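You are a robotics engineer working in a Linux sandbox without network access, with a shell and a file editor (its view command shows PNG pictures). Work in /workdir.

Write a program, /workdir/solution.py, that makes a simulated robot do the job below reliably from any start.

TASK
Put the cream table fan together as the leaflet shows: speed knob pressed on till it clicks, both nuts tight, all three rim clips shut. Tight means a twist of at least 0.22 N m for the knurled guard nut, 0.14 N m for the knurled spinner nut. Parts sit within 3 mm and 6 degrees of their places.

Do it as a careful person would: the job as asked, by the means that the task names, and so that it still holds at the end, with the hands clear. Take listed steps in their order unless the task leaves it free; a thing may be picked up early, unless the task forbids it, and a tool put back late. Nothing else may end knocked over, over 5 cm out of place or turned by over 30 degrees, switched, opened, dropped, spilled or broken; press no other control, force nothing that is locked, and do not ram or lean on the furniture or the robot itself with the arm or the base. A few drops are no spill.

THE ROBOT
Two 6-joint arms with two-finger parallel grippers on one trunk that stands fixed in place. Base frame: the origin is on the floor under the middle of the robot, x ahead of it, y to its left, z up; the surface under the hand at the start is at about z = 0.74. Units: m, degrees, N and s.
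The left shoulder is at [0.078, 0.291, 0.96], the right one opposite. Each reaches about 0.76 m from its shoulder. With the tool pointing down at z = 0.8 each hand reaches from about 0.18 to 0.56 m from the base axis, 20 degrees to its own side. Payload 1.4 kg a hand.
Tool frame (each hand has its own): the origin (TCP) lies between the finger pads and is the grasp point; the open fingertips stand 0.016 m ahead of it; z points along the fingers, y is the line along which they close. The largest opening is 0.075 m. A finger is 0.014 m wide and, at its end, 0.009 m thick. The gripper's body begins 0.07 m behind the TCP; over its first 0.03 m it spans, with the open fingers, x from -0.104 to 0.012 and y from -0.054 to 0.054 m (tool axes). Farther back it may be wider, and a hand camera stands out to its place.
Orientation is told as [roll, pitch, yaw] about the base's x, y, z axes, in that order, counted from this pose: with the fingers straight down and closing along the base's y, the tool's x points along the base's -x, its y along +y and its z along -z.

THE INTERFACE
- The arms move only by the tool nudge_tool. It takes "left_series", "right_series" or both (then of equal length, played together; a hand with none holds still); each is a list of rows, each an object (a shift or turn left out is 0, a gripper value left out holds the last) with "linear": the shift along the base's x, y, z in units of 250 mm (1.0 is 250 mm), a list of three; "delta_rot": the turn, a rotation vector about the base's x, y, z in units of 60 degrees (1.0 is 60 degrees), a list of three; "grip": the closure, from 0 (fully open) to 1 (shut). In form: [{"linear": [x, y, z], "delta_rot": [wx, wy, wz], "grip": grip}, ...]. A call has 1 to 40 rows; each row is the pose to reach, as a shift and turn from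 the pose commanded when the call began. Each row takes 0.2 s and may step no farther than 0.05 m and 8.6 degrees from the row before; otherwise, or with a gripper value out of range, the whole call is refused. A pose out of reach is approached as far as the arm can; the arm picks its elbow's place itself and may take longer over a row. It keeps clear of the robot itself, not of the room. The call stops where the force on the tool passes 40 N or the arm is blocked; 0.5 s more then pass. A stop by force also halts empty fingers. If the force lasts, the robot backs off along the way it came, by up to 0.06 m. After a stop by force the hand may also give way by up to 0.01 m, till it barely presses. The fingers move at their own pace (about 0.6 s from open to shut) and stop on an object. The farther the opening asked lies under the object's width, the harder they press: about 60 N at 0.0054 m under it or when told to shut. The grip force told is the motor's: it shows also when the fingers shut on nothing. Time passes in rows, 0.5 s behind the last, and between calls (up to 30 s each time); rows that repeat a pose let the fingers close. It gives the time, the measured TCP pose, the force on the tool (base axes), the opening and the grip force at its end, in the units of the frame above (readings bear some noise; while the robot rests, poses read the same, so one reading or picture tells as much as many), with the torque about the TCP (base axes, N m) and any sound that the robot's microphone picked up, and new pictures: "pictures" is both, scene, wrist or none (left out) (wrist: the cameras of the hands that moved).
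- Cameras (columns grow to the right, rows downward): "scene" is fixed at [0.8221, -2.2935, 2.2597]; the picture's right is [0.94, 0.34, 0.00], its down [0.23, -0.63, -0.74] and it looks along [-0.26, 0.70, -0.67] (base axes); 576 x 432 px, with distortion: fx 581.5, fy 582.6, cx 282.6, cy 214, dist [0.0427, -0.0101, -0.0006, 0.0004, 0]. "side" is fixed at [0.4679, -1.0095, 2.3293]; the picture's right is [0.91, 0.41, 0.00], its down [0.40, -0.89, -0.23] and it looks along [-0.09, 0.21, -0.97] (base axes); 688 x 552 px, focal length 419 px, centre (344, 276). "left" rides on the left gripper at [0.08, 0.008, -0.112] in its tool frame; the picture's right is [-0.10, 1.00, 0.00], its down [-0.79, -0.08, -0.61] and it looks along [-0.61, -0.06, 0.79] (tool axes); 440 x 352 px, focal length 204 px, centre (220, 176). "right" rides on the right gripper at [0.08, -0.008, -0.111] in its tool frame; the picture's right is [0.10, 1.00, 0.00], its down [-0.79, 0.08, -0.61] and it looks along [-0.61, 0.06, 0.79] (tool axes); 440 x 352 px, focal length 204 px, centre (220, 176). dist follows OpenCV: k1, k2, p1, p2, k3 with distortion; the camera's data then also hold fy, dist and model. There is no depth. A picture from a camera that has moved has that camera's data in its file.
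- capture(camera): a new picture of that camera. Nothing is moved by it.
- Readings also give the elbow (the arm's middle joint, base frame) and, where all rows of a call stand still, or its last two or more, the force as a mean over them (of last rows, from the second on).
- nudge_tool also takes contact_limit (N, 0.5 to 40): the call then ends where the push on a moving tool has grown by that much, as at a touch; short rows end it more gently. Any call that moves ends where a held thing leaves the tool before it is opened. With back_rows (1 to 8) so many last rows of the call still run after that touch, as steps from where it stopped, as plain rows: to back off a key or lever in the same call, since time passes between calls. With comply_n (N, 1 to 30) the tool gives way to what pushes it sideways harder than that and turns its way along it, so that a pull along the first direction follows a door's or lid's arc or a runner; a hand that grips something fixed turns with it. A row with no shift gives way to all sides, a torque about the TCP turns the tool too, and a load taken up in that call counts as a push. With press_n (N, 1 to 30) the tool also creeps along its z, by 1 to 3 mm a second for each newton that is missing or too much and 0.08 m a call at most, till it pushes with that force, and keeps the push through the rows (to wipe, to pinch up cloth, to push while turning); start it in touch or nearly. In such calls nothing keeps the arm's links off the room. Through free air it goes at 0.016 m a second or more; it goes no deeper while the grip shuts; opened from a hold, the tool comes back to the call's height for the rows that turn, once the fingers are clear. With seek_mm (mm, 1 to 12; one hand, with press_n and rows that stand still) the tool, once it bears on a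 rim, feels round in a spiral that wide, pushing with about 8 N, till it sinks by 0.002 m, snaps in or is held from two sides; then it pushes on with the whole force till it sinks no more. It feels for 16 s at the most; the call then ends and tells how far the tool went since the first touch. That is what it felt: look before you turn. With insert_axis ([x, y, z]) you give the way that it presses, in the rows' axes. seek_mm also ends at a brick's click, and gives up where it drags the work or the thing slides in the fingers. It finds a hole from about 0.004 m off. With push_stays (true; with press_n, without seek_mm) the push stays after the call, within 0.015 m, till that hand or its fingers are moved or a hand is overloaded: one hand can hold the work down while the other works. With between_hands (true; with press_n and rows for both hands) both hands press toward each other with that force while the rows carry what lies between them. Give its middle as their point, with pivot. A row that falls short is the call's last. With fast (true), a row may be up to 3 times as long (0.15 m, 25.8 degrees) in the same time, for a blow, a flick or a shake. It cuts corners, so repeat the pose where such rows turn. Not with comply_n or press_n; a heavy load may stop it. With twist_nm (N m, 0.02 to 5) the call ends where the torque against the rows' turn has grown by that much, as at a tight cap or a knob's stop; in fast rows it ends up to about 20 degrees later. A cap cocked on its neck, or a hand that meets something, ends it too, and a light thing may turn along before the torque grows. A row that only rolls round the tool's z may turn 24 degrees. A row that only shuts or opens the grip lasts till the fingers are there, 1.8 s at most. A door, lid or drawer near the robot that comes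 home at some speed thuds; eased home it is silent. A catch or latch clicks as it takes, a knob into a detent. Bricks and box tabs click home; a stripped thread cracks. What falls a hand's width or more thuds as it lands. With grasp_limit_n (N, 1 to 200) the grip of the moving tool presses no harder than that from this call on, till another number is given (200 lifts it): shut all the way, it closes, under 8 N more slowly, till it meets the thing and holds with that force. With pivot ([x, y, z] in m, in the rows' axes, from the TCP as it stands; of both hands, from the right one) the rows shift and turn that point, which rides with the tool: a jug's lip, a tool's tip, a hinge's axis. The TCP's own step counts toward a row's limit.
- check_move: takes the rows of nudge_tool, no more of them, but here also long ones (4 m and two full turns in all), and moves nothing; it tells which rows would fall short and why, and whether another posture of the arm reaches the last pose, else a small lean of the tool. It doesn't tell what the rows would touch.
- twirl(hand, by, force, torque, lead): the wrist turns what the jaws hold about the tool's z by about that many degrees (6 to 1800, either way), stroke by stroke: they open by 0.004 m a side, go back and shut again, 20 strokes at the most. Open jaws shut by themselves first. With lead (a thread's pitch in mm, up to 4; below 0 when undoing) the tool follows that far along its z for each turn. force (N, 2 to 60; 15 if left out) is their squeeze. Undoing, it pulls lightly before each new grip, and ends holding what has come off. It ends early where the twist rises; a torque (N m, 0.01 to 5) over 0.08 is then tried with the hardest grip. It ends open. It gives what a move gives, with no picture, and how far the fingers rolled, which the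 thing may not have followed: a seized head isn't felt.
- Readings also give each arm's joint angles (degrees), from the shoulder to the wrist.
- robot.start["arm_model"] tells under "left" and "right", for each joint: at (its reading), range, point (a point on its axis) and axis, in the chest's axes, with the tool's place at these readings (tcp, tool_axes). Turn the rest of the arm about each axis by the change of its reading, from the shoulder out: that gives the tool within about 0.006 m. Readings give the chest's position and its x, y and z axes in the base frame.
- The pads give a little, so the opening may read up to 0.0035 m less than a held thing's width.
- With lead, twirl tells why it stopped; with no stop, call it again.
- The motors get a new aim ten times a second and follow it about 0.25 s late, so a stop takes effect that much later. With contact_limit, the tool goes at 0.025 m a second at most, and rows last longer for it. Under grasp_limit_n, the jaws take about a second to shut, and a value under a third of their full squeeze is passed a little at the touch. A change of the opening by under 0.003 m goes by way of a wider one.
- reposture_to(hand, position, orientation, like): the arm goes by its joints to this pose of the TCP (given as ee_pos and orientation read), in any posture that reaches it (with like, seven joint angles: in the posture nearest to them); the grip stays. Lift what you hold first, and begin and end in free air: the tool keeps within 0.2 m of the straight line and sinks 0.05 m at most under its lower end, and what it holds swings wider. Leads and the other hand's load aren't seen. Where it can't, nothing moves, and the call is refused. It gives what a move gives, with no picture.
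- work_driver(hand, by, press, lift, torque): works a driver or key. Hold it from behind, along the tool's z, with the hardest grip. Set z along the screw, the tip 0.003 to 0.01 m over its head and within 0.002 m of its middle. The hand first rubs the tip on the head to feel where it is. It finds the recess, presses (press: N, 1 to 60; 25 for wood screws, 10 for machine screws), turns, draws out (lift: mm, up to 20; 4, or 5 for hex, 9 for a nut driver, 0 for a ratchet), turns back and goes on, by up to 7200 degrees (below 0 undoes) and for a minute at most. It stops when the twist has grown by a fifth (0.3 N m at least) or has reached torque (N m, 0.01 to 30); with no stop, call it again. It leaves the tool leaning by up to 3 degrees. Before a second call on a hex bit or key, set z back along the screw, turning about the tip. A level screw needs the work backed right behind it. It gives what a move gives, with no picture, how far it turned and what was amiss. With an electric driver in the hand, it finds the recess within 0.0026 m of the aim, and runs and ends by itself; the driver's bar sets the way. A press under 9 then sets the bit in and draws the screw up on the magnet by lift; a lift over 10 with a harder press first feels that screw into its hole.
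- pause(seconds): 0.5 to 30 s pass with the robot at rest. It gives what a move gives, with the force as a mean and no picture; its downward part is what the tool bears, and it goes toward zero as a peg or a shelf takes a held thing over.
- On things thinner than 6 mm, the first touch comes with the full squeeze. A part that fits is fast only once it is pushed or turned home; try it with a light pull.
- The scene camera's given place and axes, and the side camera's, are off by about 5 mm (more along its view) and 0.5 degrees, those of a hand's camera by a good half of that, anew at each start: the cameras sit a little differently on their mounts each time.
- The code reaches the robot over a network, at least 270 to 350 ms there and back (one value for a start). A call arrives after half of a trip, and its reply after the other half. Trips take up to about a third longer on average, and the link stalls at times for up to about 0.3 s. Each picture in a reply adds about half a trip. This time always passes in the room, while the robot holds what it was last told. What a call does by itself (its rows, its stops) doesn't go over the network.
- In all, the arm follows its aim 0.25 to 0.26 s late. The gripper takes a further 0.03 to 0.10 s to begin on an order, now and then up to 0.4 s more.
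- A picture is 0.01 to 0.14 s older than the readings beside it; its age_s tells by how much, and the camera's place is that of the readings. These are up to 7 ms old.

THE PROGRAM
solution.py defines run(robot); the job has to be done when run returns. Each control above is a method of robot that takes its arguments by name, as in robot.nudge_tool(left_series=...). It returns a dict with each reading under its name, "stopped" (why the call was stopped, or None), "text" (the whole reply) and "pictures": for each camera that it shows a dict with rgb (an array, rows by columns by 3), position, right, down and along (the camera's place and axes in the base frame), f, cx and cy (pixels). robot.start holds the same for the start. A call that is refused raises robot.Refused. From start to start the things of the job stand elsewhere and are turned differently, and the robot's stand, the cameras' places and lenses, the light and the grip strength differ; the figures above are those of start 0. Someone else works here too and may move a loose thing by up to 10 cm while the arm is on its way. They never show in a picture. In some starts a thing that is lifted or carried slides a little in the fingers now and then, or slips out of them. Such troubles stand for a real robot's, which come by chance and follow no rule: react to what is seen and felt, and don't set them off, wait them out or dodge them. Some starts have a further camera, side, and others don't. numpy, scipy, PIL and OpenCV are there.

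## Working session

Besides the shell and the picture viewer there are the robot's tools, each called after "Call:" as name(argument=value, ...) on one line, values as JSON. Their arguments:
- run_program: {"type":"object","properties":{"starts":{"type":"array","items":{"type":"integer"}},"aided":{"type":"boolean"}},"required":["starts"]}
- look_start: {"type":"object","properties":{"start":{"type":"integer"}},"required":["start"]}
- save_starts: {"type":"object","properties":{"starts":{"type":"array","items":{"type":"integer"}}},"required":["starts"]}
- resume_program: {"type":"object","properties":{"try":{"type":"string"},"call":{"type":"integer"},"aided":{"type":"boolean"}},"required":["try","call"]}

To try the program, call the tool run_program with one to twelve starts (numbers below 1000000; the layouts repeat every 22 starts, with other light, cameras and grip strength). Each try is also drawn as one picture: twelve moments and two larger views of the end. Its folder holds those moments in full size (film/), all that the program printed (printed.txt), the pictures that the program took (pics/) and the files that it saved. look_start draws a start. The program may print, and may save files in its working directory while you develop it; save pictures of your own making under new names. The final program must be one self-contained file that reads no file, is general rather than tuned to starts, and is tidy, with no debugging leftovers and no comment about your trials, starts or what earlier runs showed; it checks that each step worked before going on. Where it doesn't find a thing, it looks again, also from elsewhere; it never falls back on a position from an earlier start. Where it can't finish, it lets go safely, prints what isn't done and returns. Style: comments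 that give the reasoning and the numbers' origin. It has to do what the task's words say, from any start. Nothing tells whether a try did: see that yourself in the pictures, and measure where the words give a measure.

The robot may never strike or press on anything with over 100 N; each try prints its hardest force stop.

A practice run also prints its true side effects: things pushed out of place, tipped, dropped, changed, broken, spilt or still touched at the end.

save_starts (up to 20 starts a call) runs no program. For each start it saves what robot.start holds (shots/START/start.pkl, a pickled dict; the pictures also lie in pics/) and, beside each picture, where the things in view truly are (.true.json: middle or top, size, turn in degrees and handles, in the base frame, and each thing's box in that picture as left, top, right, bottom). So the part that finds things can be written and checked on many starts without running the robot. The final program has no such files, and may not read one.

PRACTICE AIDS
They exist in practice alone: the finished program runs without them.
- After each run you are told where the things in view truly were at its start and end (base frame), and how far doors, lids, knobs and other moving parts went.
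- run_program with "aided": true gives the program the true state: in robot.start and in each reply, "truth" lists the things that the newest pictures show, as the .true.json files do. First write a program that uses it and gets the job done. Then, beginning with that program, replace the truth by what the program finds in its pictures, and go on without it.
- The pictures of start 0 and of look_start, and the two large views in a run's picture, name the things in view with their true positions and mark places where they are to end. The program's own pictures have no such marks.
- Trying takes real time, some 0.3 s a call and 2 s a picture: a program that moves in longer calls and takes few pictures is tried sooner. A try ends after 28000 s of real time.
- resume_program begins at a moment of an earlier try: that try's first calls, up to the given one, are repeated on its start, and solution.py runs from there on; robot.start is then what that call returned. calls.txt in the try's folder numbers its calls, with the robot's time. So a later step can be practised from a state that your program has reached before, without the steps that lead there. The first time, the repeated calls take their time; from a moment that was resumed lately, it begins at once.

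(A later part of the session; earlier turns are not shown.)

```bash
cd /workdir; cat src/a_base.py src/c_move.py
```

```text
from functools import lru_cache
from itertools import product

import cv2
import numpy as np
from scipy import ndimage, sparse
from scipy.spatial import cKDTree
from scipy.spatial.distance import cdist
from scipy.spatial.transform import Rotation

HANDS = ("left", "right")
UP = np.array([0.0, 0.0, 1.0])
TABLE = 0.74                        # height of the bench, from the task
DOWN = np.diag([-1.0, 1.0, -1.0])   # tool axes at orientation [0, 0, 0]
OPEN = 0.075                        # widest opening of the fingers
REAL_JOINTS = [0, 1, 3, 4, 5, 6]    # the readings list a third joint that does not move


class Trouble(Exception):
    """A step that cannot be done."""


# ---------------------------------------------------------------- geometry

def norm(v):
    return np.linalg.norm(v, axis=-1)


def unit(v):
    return np.asarray(v) / np.maximum(norm(v), 1e-12)[..., None]


def turn(rotvec):
    """Rotation matrices of rotation vectors (radians)."""
    rotvec = np.asarray(rotvec, float)
    return Rotation.from_rotvec(rotvec.reshape(-1, 3)).as_matrix().reshape(rotvec.shape + (3,))


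def rotvec(R):
    return Rotation.from_matrix(np.reshape(R, (-1, 3, 3))).as_rotvec().reshape(np.shape(R)[:-1])


def about(axis, degrees):
    return turn(np.radians(degrees)[..., None] * np.asarray(axis, float))


def spin(degrees):
    return about(UP, np.asarray(degrees, float))


def inverse(R):
    return np.swapaxes(R, -1, -2)


def apply(R, v):
    return np.einsum("...ij,...j->...i", R, v)


def wrap(degrees, period=360.0):
    return (degrees + period / 2) % period - period / 2


def bearing(v):
    v = np.asarray(v)
    return np.degrees(np.arctan2(v[..., 1], v[..., 0]))


def heading(degrees):
    a = np.radians(degrees)
    return np.stack([np.cos(a), np.sin(a), np.zeros_like(a)], -1)


def angle_about(axis, u, v):
    """Signed angle (radians) that takes u to v round the axis."""
    return np.arctan2(np.cross(u, v) @ axis, (u * v).sum(-1) - (u @ axis) * (v @ axis))


def relative(frame, pose):
    """A pose, told in a frame."""
    return frame[1].T @ (pose[0] - frame[0]), frame[1].T @ pose[1]


def compose(frame, pose):
    return frame[0] + apply(frame[1], pose[0]), frame[1] @ pose[1]


def raised(pose, height):
    return pose[0] + height * UP, pose[1]


def grid(*axes):
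    """All combinations of the axes' values, as one flat array for each axis."""
    return [values.ravel() for values in np.meshgrid(*axes, indexing="ij")]


def tool(azimuth, lean, roll=0.0):
    """Tool axes: fingers leaning from straight down towards an azimuth, then rolled."""
    return spin(azimuth) @ about([0, -1, 0], np.asarray(lean, float)) @ DOWN @ spin(roll)


# ---------------------------------------------------------------- arms

class Chain:
    """Geometry of a six-joint arm, given at the joint angles `home`."""

    def __init__(self, home, limits, points, axes, tcp, frame):
        self.home, self.limits, self.points, self.axes, self.tcp, self.frame = home, limits, points, axes, tcp, frame

    def moved(self, shift, R):
        return Chain(self.home, self.limits, self.points @ R.T + shift, self.axes @ R.T,
                     R @ self.tcp + shift, R @ self.frame)

    def forward(self, q):
        """TCP, tool axes, and each joint's point and axis, for any stack of joint angles."""
        R, t = np.broadcast_to(np.eye(3), q.shape[:-1] + (3, 3)), np.zeros(q.shape[:-1] + (3,))
        points, axes = [], []
        for i in range(6):
            points.append(R @ self.points[i] + t)
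            axes.append(R @ self.axes[i])
            R = R @ turn((q[..., i] - self.home[i])[..., None] * self.axes[i])
            t = points[-1] - R @ self.points[i]
        return R @ self.tcp + t, R @ self.frame, np.stack(points, -2), np.stack(axes, -2)

    def solve(self, p, R):
        """Joint angles (elbow up) for any stack of poses; NaN where out of reach.

        Joints 2 to 4 are parallel and joints 5 and 6 meet in a point that lies in the
        arm's plane, so the angles follow one after the other."""
        P, A = self.points, self.axes
        normal, z0 = A[1], self.frame[:, 2]
        wrist0 = P[5] + A[5] * ((P[4] - P[5]) @ A[5])
        wrist = p + R @ (self.frame.T @ (wrist0 - self.tcp))
        d1 = angle_about(A[0], np.cross(normal, UP), wrist - P[0])
        undo = turn(-d1[..., None] * A[0])
        wrist, R = apply(undo, wrist - P[0]) + P[0], undo @ R
        side = np.sign(np.cross(normal, z0) @ A[4])
        pitch = angle_about(normal, A[4], side * np.cross(normal, R[..., 2]))
        pitched = turn(pitch[..., None] * normal)
        R = inverse(pitched) @ R
        d5 = angle_about(A[4], z0, R[..., 2])
        d6 = angle_about(A[5], self.frame[:, 0], apply(turn(-d5[..., None] * A[4]), R[..., 0]))
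        span = wrist + pitched @ (P[3] - wrist0) - P[1]
        upper, fore = P[2] - P[1], P[3] - P[2]
        bend = (norm(span) ** 2 - upper @ upper - fore @ fore) / (2 * norm(upper) * norm(fore))
        d3 = np.arccos(np.clip(bend, -1, 1)) - angle_about(normal, upper, fore)
        d2 = angle_about(normal, upper + turn(d3[..., None] * normal) @ fore, span)
        q = self.home + np.stack([d1, d2, d3, pitch - d2 - d3, d5, d6], -1)
        middle = self.limits.mean(1)
        q = middle + wrap(q - middle, 2 * np.pi)
        return np.where((np.abs(bend) < 1)[..., None], q, np.nan)


class Arm:
    """One arm: its readings, and the errors that separate them from the truth."""

    # Rough masses (kg) of the links behind joints 2 to 6; they only shape the sag,
    # whose size is calibrated.
    MASSES = (1.3, 0.9, 0.4, 0.4, 0.7)
    # The errors: 6 joint zeros (rad); the camera's shift (m) and turn (rad) on its mount; the sag
    # of joints 2 to 4 (rad per N m); the shoulder's shift and turn on the trunk.
    EXPECTED = np.r_[np.zeros(12), np.radians([0.05, 0.13, 0.33]), np.zeros(6)]
    SPREAD = np.r_[np.radians([2, 0.5, 0.5, 2, 2, 2]), [0.004] * 3, np.radians([0.25] * 3),
                   np.radians([0.015, 0.05, 0.08]), [0.0015] * 3, np.radians([0.3] * 3)]
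    # Play in the gears (rad): the upright first joint trails its motor, the wrist
    # joints hang to the side that gravity pulls them to.
    TRAIL = np.radians(0.11)
    HANG = np.radians([0, 0, 0, 0.2, 0.25, 0])
    # N m per rad by which a joint's command lies beyond it, from the force that is read in pushes.
    SPRINGS = np.array([80.0, 80.0, 80.0, 10.0, 10.0, 10.0])

    def __init__(self, start, name):
        model = start["arm_model"][name]
        self.name = name
        self.side = 1 if name == "left" else -1
        self.told = Chain(np.radians(model["at"])[REAL_JOINTS], np.radians(model["range"])[REAL_JOINTS],
                          np.array(model["point"])[REAL_JOINTS], unit(np.array(model["axis"])[REAL_JOINTS]),
                          np.array(model["tcp"]), turn(rotvec(np.array(model["tool_axes"]).T))
                          ).moved(np.array(start["chest position"]), np.array(start["chest axes"]).T)
        self.levelled = self.told       # the same arm, once the trunk's own lean is known
        self.q = self.told.home.copy()  # joint readings
        self.trailing = 0.0             # side of the first joint's play, -1 to 1
        self.reserve = 0.0              # reach that is left unused, once the arm has shaken at a stretch
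        self.set_errors(self.EXPECTED)

    def set_errors(self, errors):
        self.errors = errors.copy()
        self.shoulder = self.levelled.points[0]
        R = turn(errors[18:21])
        chain = self.levelled.moved(errors[15:18] + self.shoulder - R @ self.shoulder, R)
        self.forward, self.solve = chain.forward, chain.solve

    def slack(self, q):
        """How much farther (m) the wrist would reach with the elbow straight."""
        P, A = self.told.points, self.told.axes
        upper, fore = P[2] - P[1], P[3] - P[2]
        bend = q[..., 2] - self.told.home[2] + angle_about(A[1], upper, fore)
        return np.nan_to_num((norm(upper) + norm(fore)) * (1 - np.cos(bend / 2)), nan=-1.0)

    def margin(self, q):
        """Degrees by which true joint angles keep from the nearest limit (-99 where out of reach).

        The straight arm is a limit too: each mm of slack beyond the reserve counts as 1.5 degrees."""
        read = q - self.errors[:6]
        room = np.degrees(np.minimum(read - self.told.limits[:, 0], self.told.limits[:, 1] - read))
        return np.nan_to_num(np.minimum(room.min(-1), 1500 * (self.slack(q) - self.reserve)), nan=-99.0)

    def weight(self, q):
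        """Torque of gravity about each joint."""
        _, R, P, A = self.told.forward(q)
        middles = ((P[..., 1, :] + P[..., 2, :]) / 2, (P[..., 2, :] + P[..., 3, :]) / 2,
                   P[..., 3, :], P[..., 4, :], P[..., 5, :] + 0.03 * R[..., 2])
        torque = np.zeros(q.shape)
        for link, (middle, mass) in enumerate(zip(middles, self.MASSES), 1):
            moment = np.cross(middle[..., None, :] - P, -9.8 * mass * UP)
            torque[..., :link + 1] += (moment * A).sum(-1)[..., :link + 1]
        return torque

    def strain(self, q):
        """How far the joints' commands must lie beyond q for the fingertips to push straight down with 1 N."""
        p, R, P, A = self.forward(q)
        return -np.cross(A, (p + 0.016 * R[..., 2])[..., None, :] - P)[..., 2] / self.SPRINGS

    def bias(self, q, trailing):
        """What the true joint angles have beyond the readings q."""
        torque = self.weight(q)
        bias = self.errors[:6] + self.HANG * np.tanh(torque / 0.1)
        bias[..., 0] -= self.TRAIL * trailing
        bias[..., 1:4] += self.errors[12:15] * torque[..., 1:4]
        return bias

    def correct(self, q, trailing, p, R):
        """True pose of something on the hand that is read at p, R."""
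        p0, R0 = self.told.forward(q)[:2]
        p1, R1 = self.forward(q + self.bias(q, trailing))[:2]
        return p1 + R1 @ R0.T @ (p - p0), R1 @ R0.T @ R

    def note(self, reply):
        """Take over the readings of a reply."""
        axes = Rotation.from_euler("xyz", reply[self.name + "_orientation"], degrees=True).as_matrix() @ DOWN
        self.read = np.array(reply[self.name + "_ee_pos"]), axes
        q = np.radians(reply[self.name + "_joint angles"])[REAL_JOINTS]
        finer = self.told.solve(*self.read)     # the pose is told more finely than the angles
        if np.abs(finer - q).max() < 0.02:
            q = finer
        self.trailing = float(np.clip(self.trailing + (q[0] - self.q[0]) / self.TRAIL, -1, 1))
        self.q = q
        self.width = reply[self.name + "_grip_width"]
        self.gripping = reply[self.name + "_grasp_force"] > 5

    def pose(self):
        """True pose of the tool."""
        return self.correct(self.q, self.trailing, *self.read)

    def joints(self):
        """True joint angles."""
        return self.q + self.bias(self.q, self.trailing)

    def reading_for(self, q):
        """The poses that are read when the true joint angles are q."""
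        near = q - self.bias(q - self.errors[:6], self.trailing)
        return self.told.forward(q - self.bias(near, self.trailing))[:2]


# ---------------------------------------------------------------- cameras

class View:
    """A picture of a hand's camera, with the camera's true place."""

    def __init__(self, arm, picture, other):
        self.arm, self.q, self.trailing = arm, arm.q.copy(), arm.trailing
        self.width, self.read_tool = arm.width, arm.read
        self.others = hand_solids(other.pose(), other.width)
        self.rgb = np.asarray(picture["rgb"])[..., :3]
        self.f = picture["f"]
        # The data count from a pixel's corner, the arrays from its middle.
        self.centre = np.array([picture["cx"], picture["cy"]]) - 0.5
        axes = np.array([picture["right"], picture["down"], picture["along"]]).T
        self.read = np.array(picture["position"], float), turn(rotvec(axes))
        self.p, self.R = self.modelled()
        self._levels = self._covered = None

    def modelled(self):
        """The camera's place as the arm's readings and errors give it."""
        p, R = self.arm.correct(self.q, self.trailing, *self.read)
        hand = R @ self.read[1].T @ self.read_tool[1]
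        return p + hand @ self.arm.errors[6:9], turn(hand @ self.arm.errors[9:12]) @ R

    def tool(self):
        """The tool's pose that goes with the camera's place."""
        p, R = self.arm.correct(self.q, self.trailing, *self.read_tool)
        eye, axes = self.modelled()
        return self.p + self.R @ axes.T @ (p - eye), self.R @ axes.T @ R

    def match_up(self, seen, true):
        """Move the camera so that what it shows at one pose comes to be at another."""
        self.p, self.R = compose(true, relative(seen, (self.p, self.R)))

    def levels(self):
        if self._levels is None:
            self._levels = cv2.GaussianBlur(self.rgb.astype(np.float32), (0, 0), 0.5)
        return self._levels

    def covered(self):
        if self._covered is None:
            self._covered = gripper_mask(self, 2)
        return self._covered

    def hidden(self, covers):
        """Pixels that the hands or some convex solids cover."""
        mask = self.covered().astype(np.uint8)
        for solid in list(covers) + self.others:
            if ((solid - self.p) @ self.R[:, 2]).min() > 0.03:
                cv2.fillConvexPoly(mask, cv2.convexHull(self.project(solid).round().astype(np.int32)), 1)
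        return mask > 0

    def project(self, points):
        local = (points - self.p) @ self.R
        return self.f * local[..., :2] / np.maximum(local[..., 2:], 1e-3) + self.centre

    def rays(self, pixels):
        flat = (np.asarray(pixels, float) - self.centre) / self.f
        return unit(np.concatenate([flat, np.ones_like(flat[..., :1])], -1) @ self.R.T)

    def on_plane(self, pixels, z):
        rays = self.rays(pixels)
        return self.p + rays * ((z - self.p[2]) / rays[..., 2:])


# ---------------------------------------------------------------- clearance

# Cross-sections of a finger: tool z, least and greatest x, thickness (from the task's
# figures and from the outline that one hand's camera sees of the other).
FINGER = np.array([[0.016, -0.008, 0.007, 0.006], [0.008, -0.015, 0.008, 0.009], [0.0, -0.021, 0.008, 0.010],
                   [-0.012, -0.031, 0.009, 0.014], [-0.025, -0.043, 0.009, 0.020], [-0.04, -0.058, 0.010, 0.030],
                   [-0.053, -0.092, 0.011, 0.038], [-0.066, -0.095, 0.012, 0.038]])
FINGER_POINTS = np.array([[x, y, z] for z, x0, x1, thick in FINGER for y in (0.0, thick)
                          for x in np.linspace(x0, x1, 2 + int((x1 - x0) / 0.014))])
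# Balls (x, y, z, radius) round the gripper's body, its motor, the camera and the camera's stalk.
HAND_BALLS = np.array([[x, y, -0.078, 0.017] for x in (-0.088, -0.06, -0.032, -0.004) for y in (-0.039, -0.013, 0.013, 0.039)]
                      + [[-0.044, 0, z, 0.031] for z in (-0.105, -0.135, -0.165)]
                      + [[0.088, y, -0.12, 0.016] for y in (-0.007, 0.007)]
                      + [[x, 0, -0.121, 0.012] for x in (0.02, 0.04, 0.06)])
FINGER_COUNT = 2 * len(FINGER_POINTS)
FOREARM = 6     # balls along it


def arm_balls(arm, q, width):
    """Centres and radii of balls that cover the fingers (first), the hand and the forearm (last)."""
    p, R, P, A = arm.forward(q)
    finger = FINGER_POINTS + [0, width / 2, 0]
    local = np.r_[finger, finger * [1, -1, 1], HAND_BALLS[:, :3]]
    along = np.linspace(0, 1, FOREARM)[:, None]
    motor = P[..., 3:4, :] - 0.015 * A[..., 3:4, :]     # that of joint 4 stands out to one side
    centres = np.concatenate([p[..., None, :] + local @ inverse(R), P[..., 4:5, :], motor,
                              P[..., 3:4, :] * (1 - along) + P[..., 2:3, :] * along], -2)
    return centres, np.r_[np.zeros(FINGER_COUNT), HAND_BALLS[:, 3], 0.04, 0.05, [0.045] * FOREARM]


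def tube(inner, outer, low, high, centre=(0.0, 0.0)):
    """Distance function of an upright tube; with an inner radius of 0 it is a full cylinder."""
    def distance(points):
        radius = norm(points[..., :2] - centre)
        out = np.maximum(radius - outer, inner - radius) if inner else radius - outer
        up = np.maximum(points[..., 2] - high, low - points[..., 2])
        return np.hypot(np.maximum(out, 0), np.maximum(up, 0)) + np.minimum(np.maximum(out, up), 0)
    return distance


def box(centre, half, R=np.eye(3)):
    """Distance function of a box."""
    def distance(points):
        out = np.abs((points - centre) @ R) - half
        return norm(np.maximum(out, 0)) + np.minimum(out.max(-1), 0)
    return distance


def clearance(obstacles, centres, radii):
    gap = np.full(centres.shape[:-2], 1.0)
    for distance in obstacles:
        gap = np.minimum(gap, (distance(centres) - radii).min(-1))
    return gap


def blend(start, end, shares):
    """Poses on the straight way between two poses."""
    (p0, R0), (p1, R1) = start, end
    shares = np.asarray(shares, float)[:, None]
    return p0 + shares * (p1 - p0), turn(shares * rotvec(R1 @ R0.T)) @ R0


# ---------------------------------------------------------------- motion

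STIFFNESS = 600.0   # N per m by which the command lies beyond what the hand touches
HOP = 0.014         # friction swallows up to 8 mm of a move that turns back
NO_LEAD = np.zeros(3), np.eye(3)


class Body:
    """The robot's controls, in true poses."""

    def __init__(self, robot):
        self.robot = robot
        self.arms = [Arm(robot.start, name) for name in HANDS]
        self.left, self.right = self.arms
        self.sounds = ""    # what the microphone has picked up
        self.take(robot.start)
        for arm in self.arms:
            arm.aim = arm.read      # the pose commanded last, from which a call's rows count
            # The camera's place on the hand, as it is read.
            arm.mount = relative(arm.read, View(arm, robot.start["pictures"][arm.name], self.other(arm)).read)

    def other(self, arm):
        return self.left if arm is self.right else self.right

    def take(self, reply):
        for arm in self.arms:
            arm.note(reply)
        self.sounds += reply.get("heard") or ""
        return reply

    def look(self, arm):
        """A picture of a hand's camera, taken once the arm is still: the picture is older than the readings.

        A stretched arm may sway, and two readings may then agree by chance, so it has to give three."""
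        for attempt in range(5):
            before = arm.read[0]
            if attempt or arm.slack(arm.q) < 0.05:
                self.stay(arm, 1)
            if norm(arm.read[0] - before) < 0.0018 or attempt == 4:
                view = View(arm, self.robot.capture(camera=arm.name)["pictures"][arm.name], self.other(arm))
                if norm(view.read[0] - compose(arm.read, arm.mount)[0]) < 0.0018:
                    break
        return view

    def play(self, arm, p, R, width=None, **options):
        """Command a series of poses, given as they are read."""
        rows = [{"linear": (shift / 0.25).tolist(), "delta_rot": (np.degrees(swing) / 60).tolist()}
                for shift, swing in zip(p - arm.aim[0], rotvec(R @ arm.aim[1].T))]
        if width is not None:
            for row in rows:
                row["grip"] = float(np.clip(1 - width / OPEN, 0, 1))
        try:
            reply = self.take(self.robot.nudge_tool(**{arm.name + "_series": rows}, **options))
        except self.robot.Refused as why:
            raise Trouble(f"a move of the {arm.name} hand was refused: {why}")
        # After a stop the robot goes on from where the hand is.
        arm.aim = arm.read if reply["stopped"] else (p[-1], R[-1])
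        if any(word in (reply["stopped"] or "") for word in ("blocked", "passed its limit")):
            # A soft arm may shake with its elbow under 50 degrees, which leaves 0.05 m of slack.
            if arm.slack(arm.told.solve(p, R)).min() < 0.05:
                arm.reserve = 0.045
            self.take(self.robot.pause(seconds=4))
            arm.aim = arm.read
            raise Trouble(f"the {arm.name} hand was {reply['stopped']}")
        return reply

    def stay(self, arm, rows, **options):
        """Play rows that stand still."""
        return self.play(arm, np.array([arm.aim[0]] * rows), np.array([arm.aim[1]] * rows), **options)

    def lag(self, arm, push=0.0):
        """The shift and turn by which the command lies beyond the hand, with a push (N) downward added.

        Friction and a load account for a centimetre at most; any more would press on something."""
        shift, swing = arm.aim[0] - arm.read[0], rotvec(arm.aim[1] @ arm.read[1].T)
        return (shift * 0.01 / max(norm(shift), 0.01) - push / STIFFNESS * UP,
                turn(swing * 0.06 / max(norm(swing), 0.06)))

    def follow(self, arm, path, lead=NO_LEAD, push=0.0, step=0.035, swing=7.5, **options):
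        """Follow a dense path of true joint angles, easing in and out; returns the last reply.

        lead: a shift and turn by which the command is to run ahead of the path.
        push: N with which fingertips that are in touch bear down. The wrist is far softer than the
              arm, so a command that merely lay lower would push sideways as much as down."""
        p, R = arm.reading_for(path + push * arm.strain(path))
        p, R = np.r_[[arm.aim[0]], p + lead[0]], np.r_[[arm.aim[1]], lead[1] @ R]
        cost = np.maximum(norm(np.diff(p, axis=0)) / step, np.degrees(norm(rotvec(R[1:] @ inverse(R[:-1])))) / swing)
        cost = np.r_[0, np.cumsum(cost + 1e-9)]
        count = int(np.ceil(cost[-1])) + 1
        pace = np.r_[0.5, np.ones(count - 2), 0.5] if count > 2 else np.array([0.5, 0.5])
        places = np.interp(np.cumsum(pace) / pace.sum() * cost[-1], cost, np.arange(len(cost)))
        poses = [blend((p[k], R[k]), (p[k + 1], R[k + 1]), [place - k])
                 for place, k in zip(places, np.minimum(places.astype(int), len(p) - 2))]
        p, R = (np.concatenate(part + part[-1:]) for part in zip(*poses))
        for first in range(0, len(p), 40):
            reply = self.play(arm, p[first:first + 40], R[first:first + 40], **options)
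            if reply["stopped"]:
                break
        return reply

    def trace(self, arm, p, R, **options):
        """Go through a dense series of true poses."""
        path = arm.solve(p, R)
        if np.isnan(path).any():
            raise Trouble(f"the {arm.name} hand cannot reach {np.round(p[-1], 3)}")
        return self.follow(arm, path, **options)

    def line(self, arm, p, R=None, **options):
        """Go straight to a true pose."""
        start = arm.pose()
        return self.trace(arm, *blend(start, (p, start[1] if R is None else R), np.linspace(0, 1, 11)[1:]), **options)

    def settle(self, arm, p, R, within=0.0006):
        """Come down on a pose by a hop; returns by how much it is missed.

        The joints' friction leaves a millimetre or two of a sideways move undone, and sets that free on the way
        down. After a hop the hand lags behind its command just as it will further down, to about 0.4 mm."""
        hop = next((hop for hop in (HOP, HOP / 2) if arm.margin(arm.solve(p + hop * UP, R)) > 0), 0.0)
        heights = hop * np.sin(np.linspace(0, np.pi, 11))[1:, None]
        lead, lags = self.lag(arm), []
        for attempt in range(6):
            self.trace(arm, p + heights * UP, np.array([R] * len(heights)), lead=lead, step=0.003, swing=4)
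            miss, swing = arm.pose()[0] - p, np.degrees(norm(rotvec(R @ arm.pose()[1].T)))
            if max(norm(miss * [1, 1, 0.4]), swing / 1000) < (within if attempt < 2 else 0.0015 * attempt - 0.0015):
                break
            # An arm that sticks and slips stops a little differently each time: the mean is the best guess.
            lags.append(self.lag(arm))
            lead = np.mean([lag[0] for lag in lags], 0), lags[-1][1]
        return norm(miss)

    def lean_on(self, arm, push=0.0):
        """Push down with so many N from where the hand is; with none, the hand goes slack."""
        return self.follow(arm, arm.joints()[None], push=push, step=0.005, swing=2)

    def grip(self, arm, width, force=200.0, on=0.0):
        """Open the fingers to a width, or shut them (width 0) with a force on something that is `on` wide."""
        for _ in range(2):      # now and then they set off late, and are still on their way when the call ends
            reply = self.stay(arm, 2, width=width, grasp_limit_n=force)
            if abs(arm.width - max(width, on)) < 0.003:
                break
        return reply
```

```bash
cd /workdir; cat src/g_find.py
```

```text
# ---------------------------------------------------------------- keeping track of the things

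# The right hand's poses for a look round (the left one's are mirrored): bearing and distance from the
# shoulder, height, and the tool's azimuth from that bearing, its lean and its roll. They clear the
# finished fan, and swing every joint widely, which is what tells the joints' errors apart.
SURVEY = [(25, 0.24, 1.01, 0, 3, 0), (40, 0.27, 1.02, 0, 6, 70), (12, 0.27, 1.02, 0, 6, -70), (8, 0.35, 1.02, 0, 15, 0),
          (8, 0.42, 1.03, 10, 28, 55), (28, 0.46, 1.03, -10, 30, -50), (35, 0.39, 1.03, 0, 20, 0),
          (38, 0.36, 1.03, 40, 25, 0), (25, 0.37, 1.03, -45, 25, 0), (25, 0.27, 1.03, 0, 35, 0),
          (22, 0.48, 1.04, 0, 40, 0), (18, 0.33, 1.03, 30, 22, -80), (25, 0.31, 1.03, -30, 22, 80),
          (12, 0.35, 1.03, -50, 18, 0), (0, 0.33, 1.03, -28, 16, 0), (5, 0.27, 1.02, -35, 18, 0), (-10, 0.27, 1.02, 0, 14, 0)]
# Support of a fit. In plain sight a shape gets 0.7 and more on its thing; the likest of all other things on the bench
# gets up to 0.45, and a place that the thing has left under 0.3.
PLAIN, SURE, THERE = 0.7, 0.57, 0.4
NEAR, WIDE, FAR = (4, 3, 2, 1.5), (7, 5, 4, 3, 2, 1.5), (10, 8, 6, 4, 3, 2, 1.5)    # reaches of a fit
UPSIDE_DOWN = np.diag([1.0, -1.0, -1.0])


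def steep(sight):
    return -2 * sight[:, 2]


class Finder(Cell):
    """Finds the things, and finds them again."""

    def __init__(self, robot):
        super().__init__(robot)
        rear = self.rear.shape
        self.head = Shape(marks=[m + FACE * UP for m in rear.marks] + [lathe((0.0036, 0.172), (0.0036, SHAFT_TOP))],
                          rings=[(ring + FACE * UP, kind) for ring, kind in rear.rings])

    def covers(self, *but):
        return [solid for t in self.things if t.pose is not None and t not in but for solid in t.covers()]

    def survey(self, swerve=0.0):
        """Pictures of the bench from both hands; the swerve (degrees) varies their places."""
        views = []
        for arm in self.arms:
            self.park(self.other(arm))
            for way, distance, height, azimuth, lean, roll in SURVEY:
                way = -arm.side * (way + swerve)
                p = np.r_[(arm.shoulder + distance * heading(way))[:2], height]
                if self.go(arm, (p, tool(way - arm.side * azimuth, lean, -arm.side * roll))):
                    views.append(self.look(arm))
        self.park(self.right)
        return views

    def take_stock(self):
        """Calibrate the arms and find the fan and its parts, looking round again while any is missing."""
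        views = []
        for swerve in (0.0, -10.0, 10.0):
            latest = self.survey(swerve)
            views = views[-len(latest):] + latest
            try:
                points = calibrate(self.arms, views, 1)
            except Trouble:
                continue
            # The floor's many spots tell what is level, and the things' feet how high the bench is.
            floor = fit_plane(points[points[:, 2] < 0.2], np.geomspace(0.1, 0.01, 8))
            shift, R = level(self.arms, views, floor, None)
            points = points @ R.T + shift
            for thing in self.things:
                thing.pose = None
            if all([self.locate(thing, latest, 0.008, 0.7) for thing in self.things]):
                break
        missing = [thing.name for thing in self.things if thing.pose is None]
        if missing:
            raise Trouble("not found: " + ", ".join(missing))
        shift, R = level(self.arms, views, fit_plane(np.array([t.p for t in self.things]), [0.003, 0.002], 0.02), TABLE)
        points = points @ R.T + shift
        for thing in self.things:
            thing.pose = np.r_[(R @ thing.p + shift)[:2], TABLE], spin(thing.yaw)
            self.refit(thing, latest, [0.002, 0.002, 0, 0, 0, 2], NEAR[2:])
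        self.add_to_area([circle(t.radius, 0, t.p[:2]) for t in self.things] + [self.fan.at(circle(0.03, 0, STEM[:2]))])
        self.map_clutter(latest, points)

    def map_clutter(self, views, spots):
        """Find what else stands about, from the views and from the spots that the calibration has found."""
        def foreign(points):    # the parts have the bench between them to themselves
            apart = np.min([thing.distance(points) for thing in self.things], 0) > 0.015
            return points[apart & ~inside(self.area, points[:, :2], 0.0)]

        guards = [guard.at(guard.outline) for guard in (self.rear, self.front)]
        top = relief(foreign(find_surfaces(views, self.covers() + guards)))
        top *= without_specks(top > 0, 300)     # a straight edge matches at any height, which leaves small islands
        spots = foreign(spots[(spots[:, 2] > TABLE + 0.012) & (spots[:, 2] < 1.2) & (spots[:, 0] > 0.17)])
        if len(spots) > 3:
            top = np.maximum(top, relief(spots[cKDTree(spots).query(spots, 3)[0][:, 2] < 0.03]))
        self.clutter = relief_distance(top)

    def add_to_area(self, outlines):
        corners = np.concatenate([self.area] + [outline[:, :2] for outline in outlines])
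        self.area = corners[hull_of(corners)]

    def place(self, thing, pose):
        """Note where a thing is, and so where all is that rides with it."""
        thing.pose, thing.strayed = pose, False
        if thing.holder:
            thing.in_hand = relative(thing.holder.pose(), pose)
        if thing.on_fan:
            thing.on_fan = relative(self.fan.pose, pose)
        for part in self.things:
            if thing is self.fan and part.on_fan:
                part.pose = compose(pose, part.on_fan)

    def match(self, thing, views, guess, doubt, reaches, axes=np.eye(3), pivot=None):
        """Fit a thing's shape, without noting the result."""
        doubt = np.array(doubt, float)
        if not thing.period:    # turning about its own axis changes nothing that is seen
            doubt[3:] *= np.abs(guess[1][:, 2] @ axes) < 0.8
        return fit(thing.shape, views, guess, doubt, reaches, self.covers(thing), axes, pivot)

    def track_clips(self, views, doubt):
        """Correct the front guard's turn, which only its clips show, by up to so many degrees."""
        turned = tabs_turn(views, self.front.pose, np.arange(-doubt, doubt + 0.1), self.blue_covers())
        self.place(self.front, (self.front.p, self.front.pose[1] @ spin(turned or 0.0)))

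    def blue_covers(self):
        """What is blue behind the front guard's clips, and must not be taken for them."""
        parts = [part for part in (self.propeller, self.knob) if part.pose is not None and not part.on_fan]
        return [part.at(lathe((part.radius, 0), (part.radius, part.height))) for part in parts]

    def refit(self, thing, views, doubt, reaches=NEAR):
        """Correct a thing's pose from pictures; returns whether they show it there."""
        found = self.match(thing, views, thing.pose, doubt, reaches)
        if found.support > THERE:
            self.place(thing, found.pose)
        return found.support > THERE

    def locate(self, thing, views, rise=0.001, tilt=0.0, near=None):
        """Seek a thing on the bench by its colour, and test the likeliest places by its outline.

        rise, tilt: doubt about the bench's height and slope; near: a point from which it cannot be far."""
        others = [t for t in self.things if t is not thing and t.pose is not None and not (t.strayed or t.on_fan)]

        def allowed(feet):
            free = np.min([np.ones(len(feet))] + [t.distance(feet + 0.008 * UP) for t in others], 0) > 0.6 * thing.radius
            return free if near is None else free & (norm((feet - near)[:, :2]) < 0.2)

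        best = Fit(None, SURE)
        for _, guess in thing.sign.search(views, thing.yaws, allowed, self.covers(thing))[:25]:
            doubt = [0.006, 0.006, rise, tilt, tilt, 5 * (len(thing.yaws) > 1)]
            found = fit(thing.shape, views, guess, doubt, WIDE, self.covers(thing))
            best = max(best, found, key=lambda f: f.support)
            if best.support > PLAIN:
                break
        return self.accept(thing, views, best.pose)

    def rests_at(self, part, views, guess):
        """The attitudes in which a part that was dropped might rest at a guessed place, with the share of each
        one's outline that the views bear out."""
        # A small part may have toppled, and a large one may lean. Either has turned about the patch that was found.
        tilts, patch = ([30.0, 90.0, 150.0], part.middle) if part.small else ([20.0], part.sign.height * UP)
        ways, tilts = grid(np.arange(0, 360, 30.0), tilts)
        p, R = guess
        views = sorted(views, key=lambda view: norm(view.p - p) / max(unit(p - view.p) @ view.R[:, 2], 0.01) ** 2)[:6]
        fits = []
        for swing in [np.eye(3)] + [UPSIDE_DOWN] * part.small + list(about(heading(ways), tilts)):
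            start = p + patch - swing @ patch, swing @ R
            level = p[2] < TABLE + 0.02 and abs(swing[2, 2] - round(swing[2, 2])) < 0.01    # as it can be on the bench
            doubt = [0.008, 0.008, 0.001, 0, 0, 12] if level else [0.008] * 3 + [12] * 3
            found = self.match(part, views, part.on_bench(start) if level else start, doubt, FAR, pivot=p + patch)
            # With more freedom, a wrong pose gets more support. And a part neither floats nor sinks
            # into anything, by more than the 5 mm by which the bodies are rough.
            gap = clearance(self.known_obstacles(None, [part]), found.pose[0] + part.outline @ found.pose[1].T, 0.0)
            fits.append((found, 0.05 * (not level) + 20 * max(abs(gap) - 0.005, 0)))
        for found, flaw in sorted(fits, key=lambda entry: entry[1] - entry[0].support)[:4]:
            # The views disagree by a millimetre or two, so each may shift the part that much. One alone proves little.
            supports = [self.match(part, [view], found.pose, [0.001] * 3 + [0] * 3, NEAR[2:]).support for view in views]
            yield Fit(found.pose, np.mean(sorted(supports)[-3:]) - flaw)

    def locate_dropped(self, part, views, near=None):
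        """Seek a part that may rest in any attitude, on the bench or on another thing."""
        def allowed(feet):
            gap = np.min([t.distance(feet + part.middle) for t in self.things if t is not part], 0)
            borne = (gap > 0.003) & ((feet[:, 2] < TABLE + 0.02) | (gap < part.radius + 0.01))
            return borne if near is None else borne & (norm((feet - near)[:, :2]) < 0.25)

        hits = [hit for floor in TABLE + np.arange(0, 0.2, 0.012)
                for hit in part.sign.search(views, part.yaws, allowed, (), floor)]
        guesses = []
        for likeness, guess in sorted(hits, key=lambda hit: -hit[0]):
            if len(guesses) < 8 and all(norm(guess[0] - other[0]) > 0.02 for _, other in guesses):
                guesses.append((likeness, guess))
        # The part itself has a likeness of about 0.7. With that counted in, it gets 0.7 to 1, and other things 0.6.
        best = Fit(None, 0.65)
        for likeness, guess in guesses + [(0.6, (part.at(part.middle) - part.middle, spin(part.yaw)))]:
            for found in self.rests_at(part, views, guess):
                found.support += 0.5 * (likeness - 0.7)
                best = max(best, found, key=lambda f: f.support)
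            if best.support > 0.8:
                break
        if not self.accept(part, views, best.pose):
            return False
        self.turn_over(part, views)
        return True

    def turn_over(self, part, views):
        """Correct a small part's pose where pictures show it the other way round; returns whether they do."""
        # The guard nut is the same on both sides.
        wrong = part.small and (part.tilt > 100 if part is self.nut else wrong_way_up(views, part.pose, part.height))
        if wrong:
            part.pose = compose(part.pose, (part.height * UP, UPSIDE_DOWN))
        return wrong

    def accept(self, thing, views, pose):
        """Note a pose that an outline has given, if any, with the turn that it leaves open; returns whether it could."""
        turned = 0.0
        if pose and thing.turn_in:
            turned = thing.turn_in(views, pose, np.arange(-8.0, thing.period + 8), self.covers(thing))
        if not pose or turned is None:
            return False
        self.place(thing, (pose[0], pose[1] @ spin(turned)))
        return True

    def views_round(self, thing):
        """Pictures of a thing's place from four sides, which differ a little each time."""
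        views = []
        for arm in self.arms:
            self.park(self.other(arm))
            for side in (1, -1):
                across = side * heading(self.facing(arm, thing.p) + self.random.uniform(60, 120))
                if self.watch(arm, thing.p, lambda sight: steep(sight) + sight @ across, (0.25, 0.31), [thing]):
                    views.append(self.look(arm))
        self.park(self.right)
        return views

    def find_again(self, thing):
        """Look for a thing round its last place, and failing that all over the bench."""
        locate = self.locate_dropped if thing.dropped else self.locate
        last, views = thing.p, self.views_round(thing)
        if not (views and locate(thing, views, near=last)):
            views += self.survey()
            if not locate(thing, views):
                thing.dropped = thing is not self.fan       # it may have been knocked over
                raise Trouble(f"the {thing.name} is not to be seen")
        if thing.dropped and norm(thing.p - last) > 0.04:   # it takes a plain sight to tell how it lies
            locate(thing, views + self.views_round(thing), near=thing.p)
        self.add_to_area([circle(0.012, 0, thing.p[:2])])

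    def confirm(self, thing, views, doubt=0.004):
        """Make sure from close by that a loose thing is still where it was, and correct its pose."""
        if not self.refit(thing, views, [doubt, doubt, 0.001, 0, 0, 3], FAR[1:]):
            thing.strayed = True
            raise Trouble(f"the {thing.name} is not where it was")
        if thing.dropped and self.turn_over(thing, views):
            raise Trouble(f"the {thing.name} lies the other way round")
        if thing is self.front:
            self.track_clips(views, 10)

    def track_fan(self, views):
        """Correct the fan's pose: pushes shift it by millimetres. The rear guard, once on, shows best where it is.

        The two arms disagree by a millimetre or two. The first view has the say, and the others are matched up
        to it, so that they tell truly where a part is beside the fan."""
        guess = np.r_[self.fan.p[:2], TABLE], self.fan.pose[1]
        shape = self.head if self.rear.on_fan else self.fan.shape
        covers = self.covers(self.fan, self.rear)
        found = fit(shape, views, guess, [0.002, 0.002, 0.001, 0, 0, 1], NEAR, covers)
        if found.support < PLAIN:
            wide = fit(shape, views, guess, [0.006, 0.006, 0.001, 0, 0, 3], FAR, covers)
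            found = wide if wide.support > found.support + 0.05 else found
        if len(views) > 1:
            found = fit(shape, views[:1], found.pose, [0.001, 0.001, 0.0005, 0, 0, 0.4], NEAR[1:], covers)
            for view in views[1:]:
                view.match_up(fit(shape, [view], found.pose, [0.0015] * 3 + [0.3] * 3, NEAR[1:], covers).pose, found.pose)
            found.support = fit(shape, views, found.pose, np.zeros(6), NEAR[-1:], covers).support
        # The wires of a guard in front hide much, and are not modelled: less support has to do.
        if found.support < THERE - 0.08:
            self.fan.strayed = True
            raise Trouble("the fan is not where it was")
        self.place(self.fan, found.pose)

    def track_load(self, arm, views):
        """Correct the pose of what a hand holds. It can slide between the pads, and turn about their axis."""
        part = self.held(arm)
        pads, axes = arm.pose()
        doubt = np.array([0.002, 0.0007, 0.002, 1, 2, 1] if part is not self.rear else [0.002, 0.001, 0.002, 2, 2, 2])
        if not part.period and abs(axes[:, 1] @ part.pose[1][:, 2]) < 0.5:     # then one of the axes is its own
            axes = np.c_[np.cross(axes[:, 1], part.pose[1][:, 2]), axes[:, 1], part.pose[1][:, 2]]
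        # Each fit begins where the part was gripped, or where it was last seen to have slid.
        # A camera tells distance badly, and errors would add up.
        gripped = compose(arm.pose(), part.as_gripped)
        found = self.match(part, views, gripped, doubt, NEAR, axes, pads)
        if part.as_slid:
            again = self.match(part, views, compose(arm.pose(), part.as_slid), doubt, NEAR, axes, pads)
            found, part.as_slid = (again, part.as_slid) if again.support > found.support + 0.03 else (found, None)

        def credit(fitted):     # far slides are rare, and edges behind the part may pass for them
            moved = norm(relative(fitted.pose, arm.pose())[0] - relative(gripped, arm.pose())[0])
            return fitted.support - 8 * max(moved - 0.004, 0)

        slid = found
        for slide in 3.5 * doubt * np.r_[np.zeros((1, 6)), np.eye(6), -np.eye(6)]:
            if credit(slid) < PLAIN:
                swing = turn(axes @ np.radians(slide[3:]))
                start = compose((pads + axes @ slide[:3], swing), (found.pose[0] - pads, found.pose[1]))
                slid = max(slid, self.match(part, views, start, 3 * doubt, FAR, axes, pads), key=credit)
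        if credit(slid) > credit(found) + 0.07:
            found, part.as_slid = slid, relative(arm.pose(), slid.pose)
        if found.support < THERE + 0.05:
            raise Trouble(f"the {part.name} has shifted in the fingers")
        self.place(part, found.pose)
```

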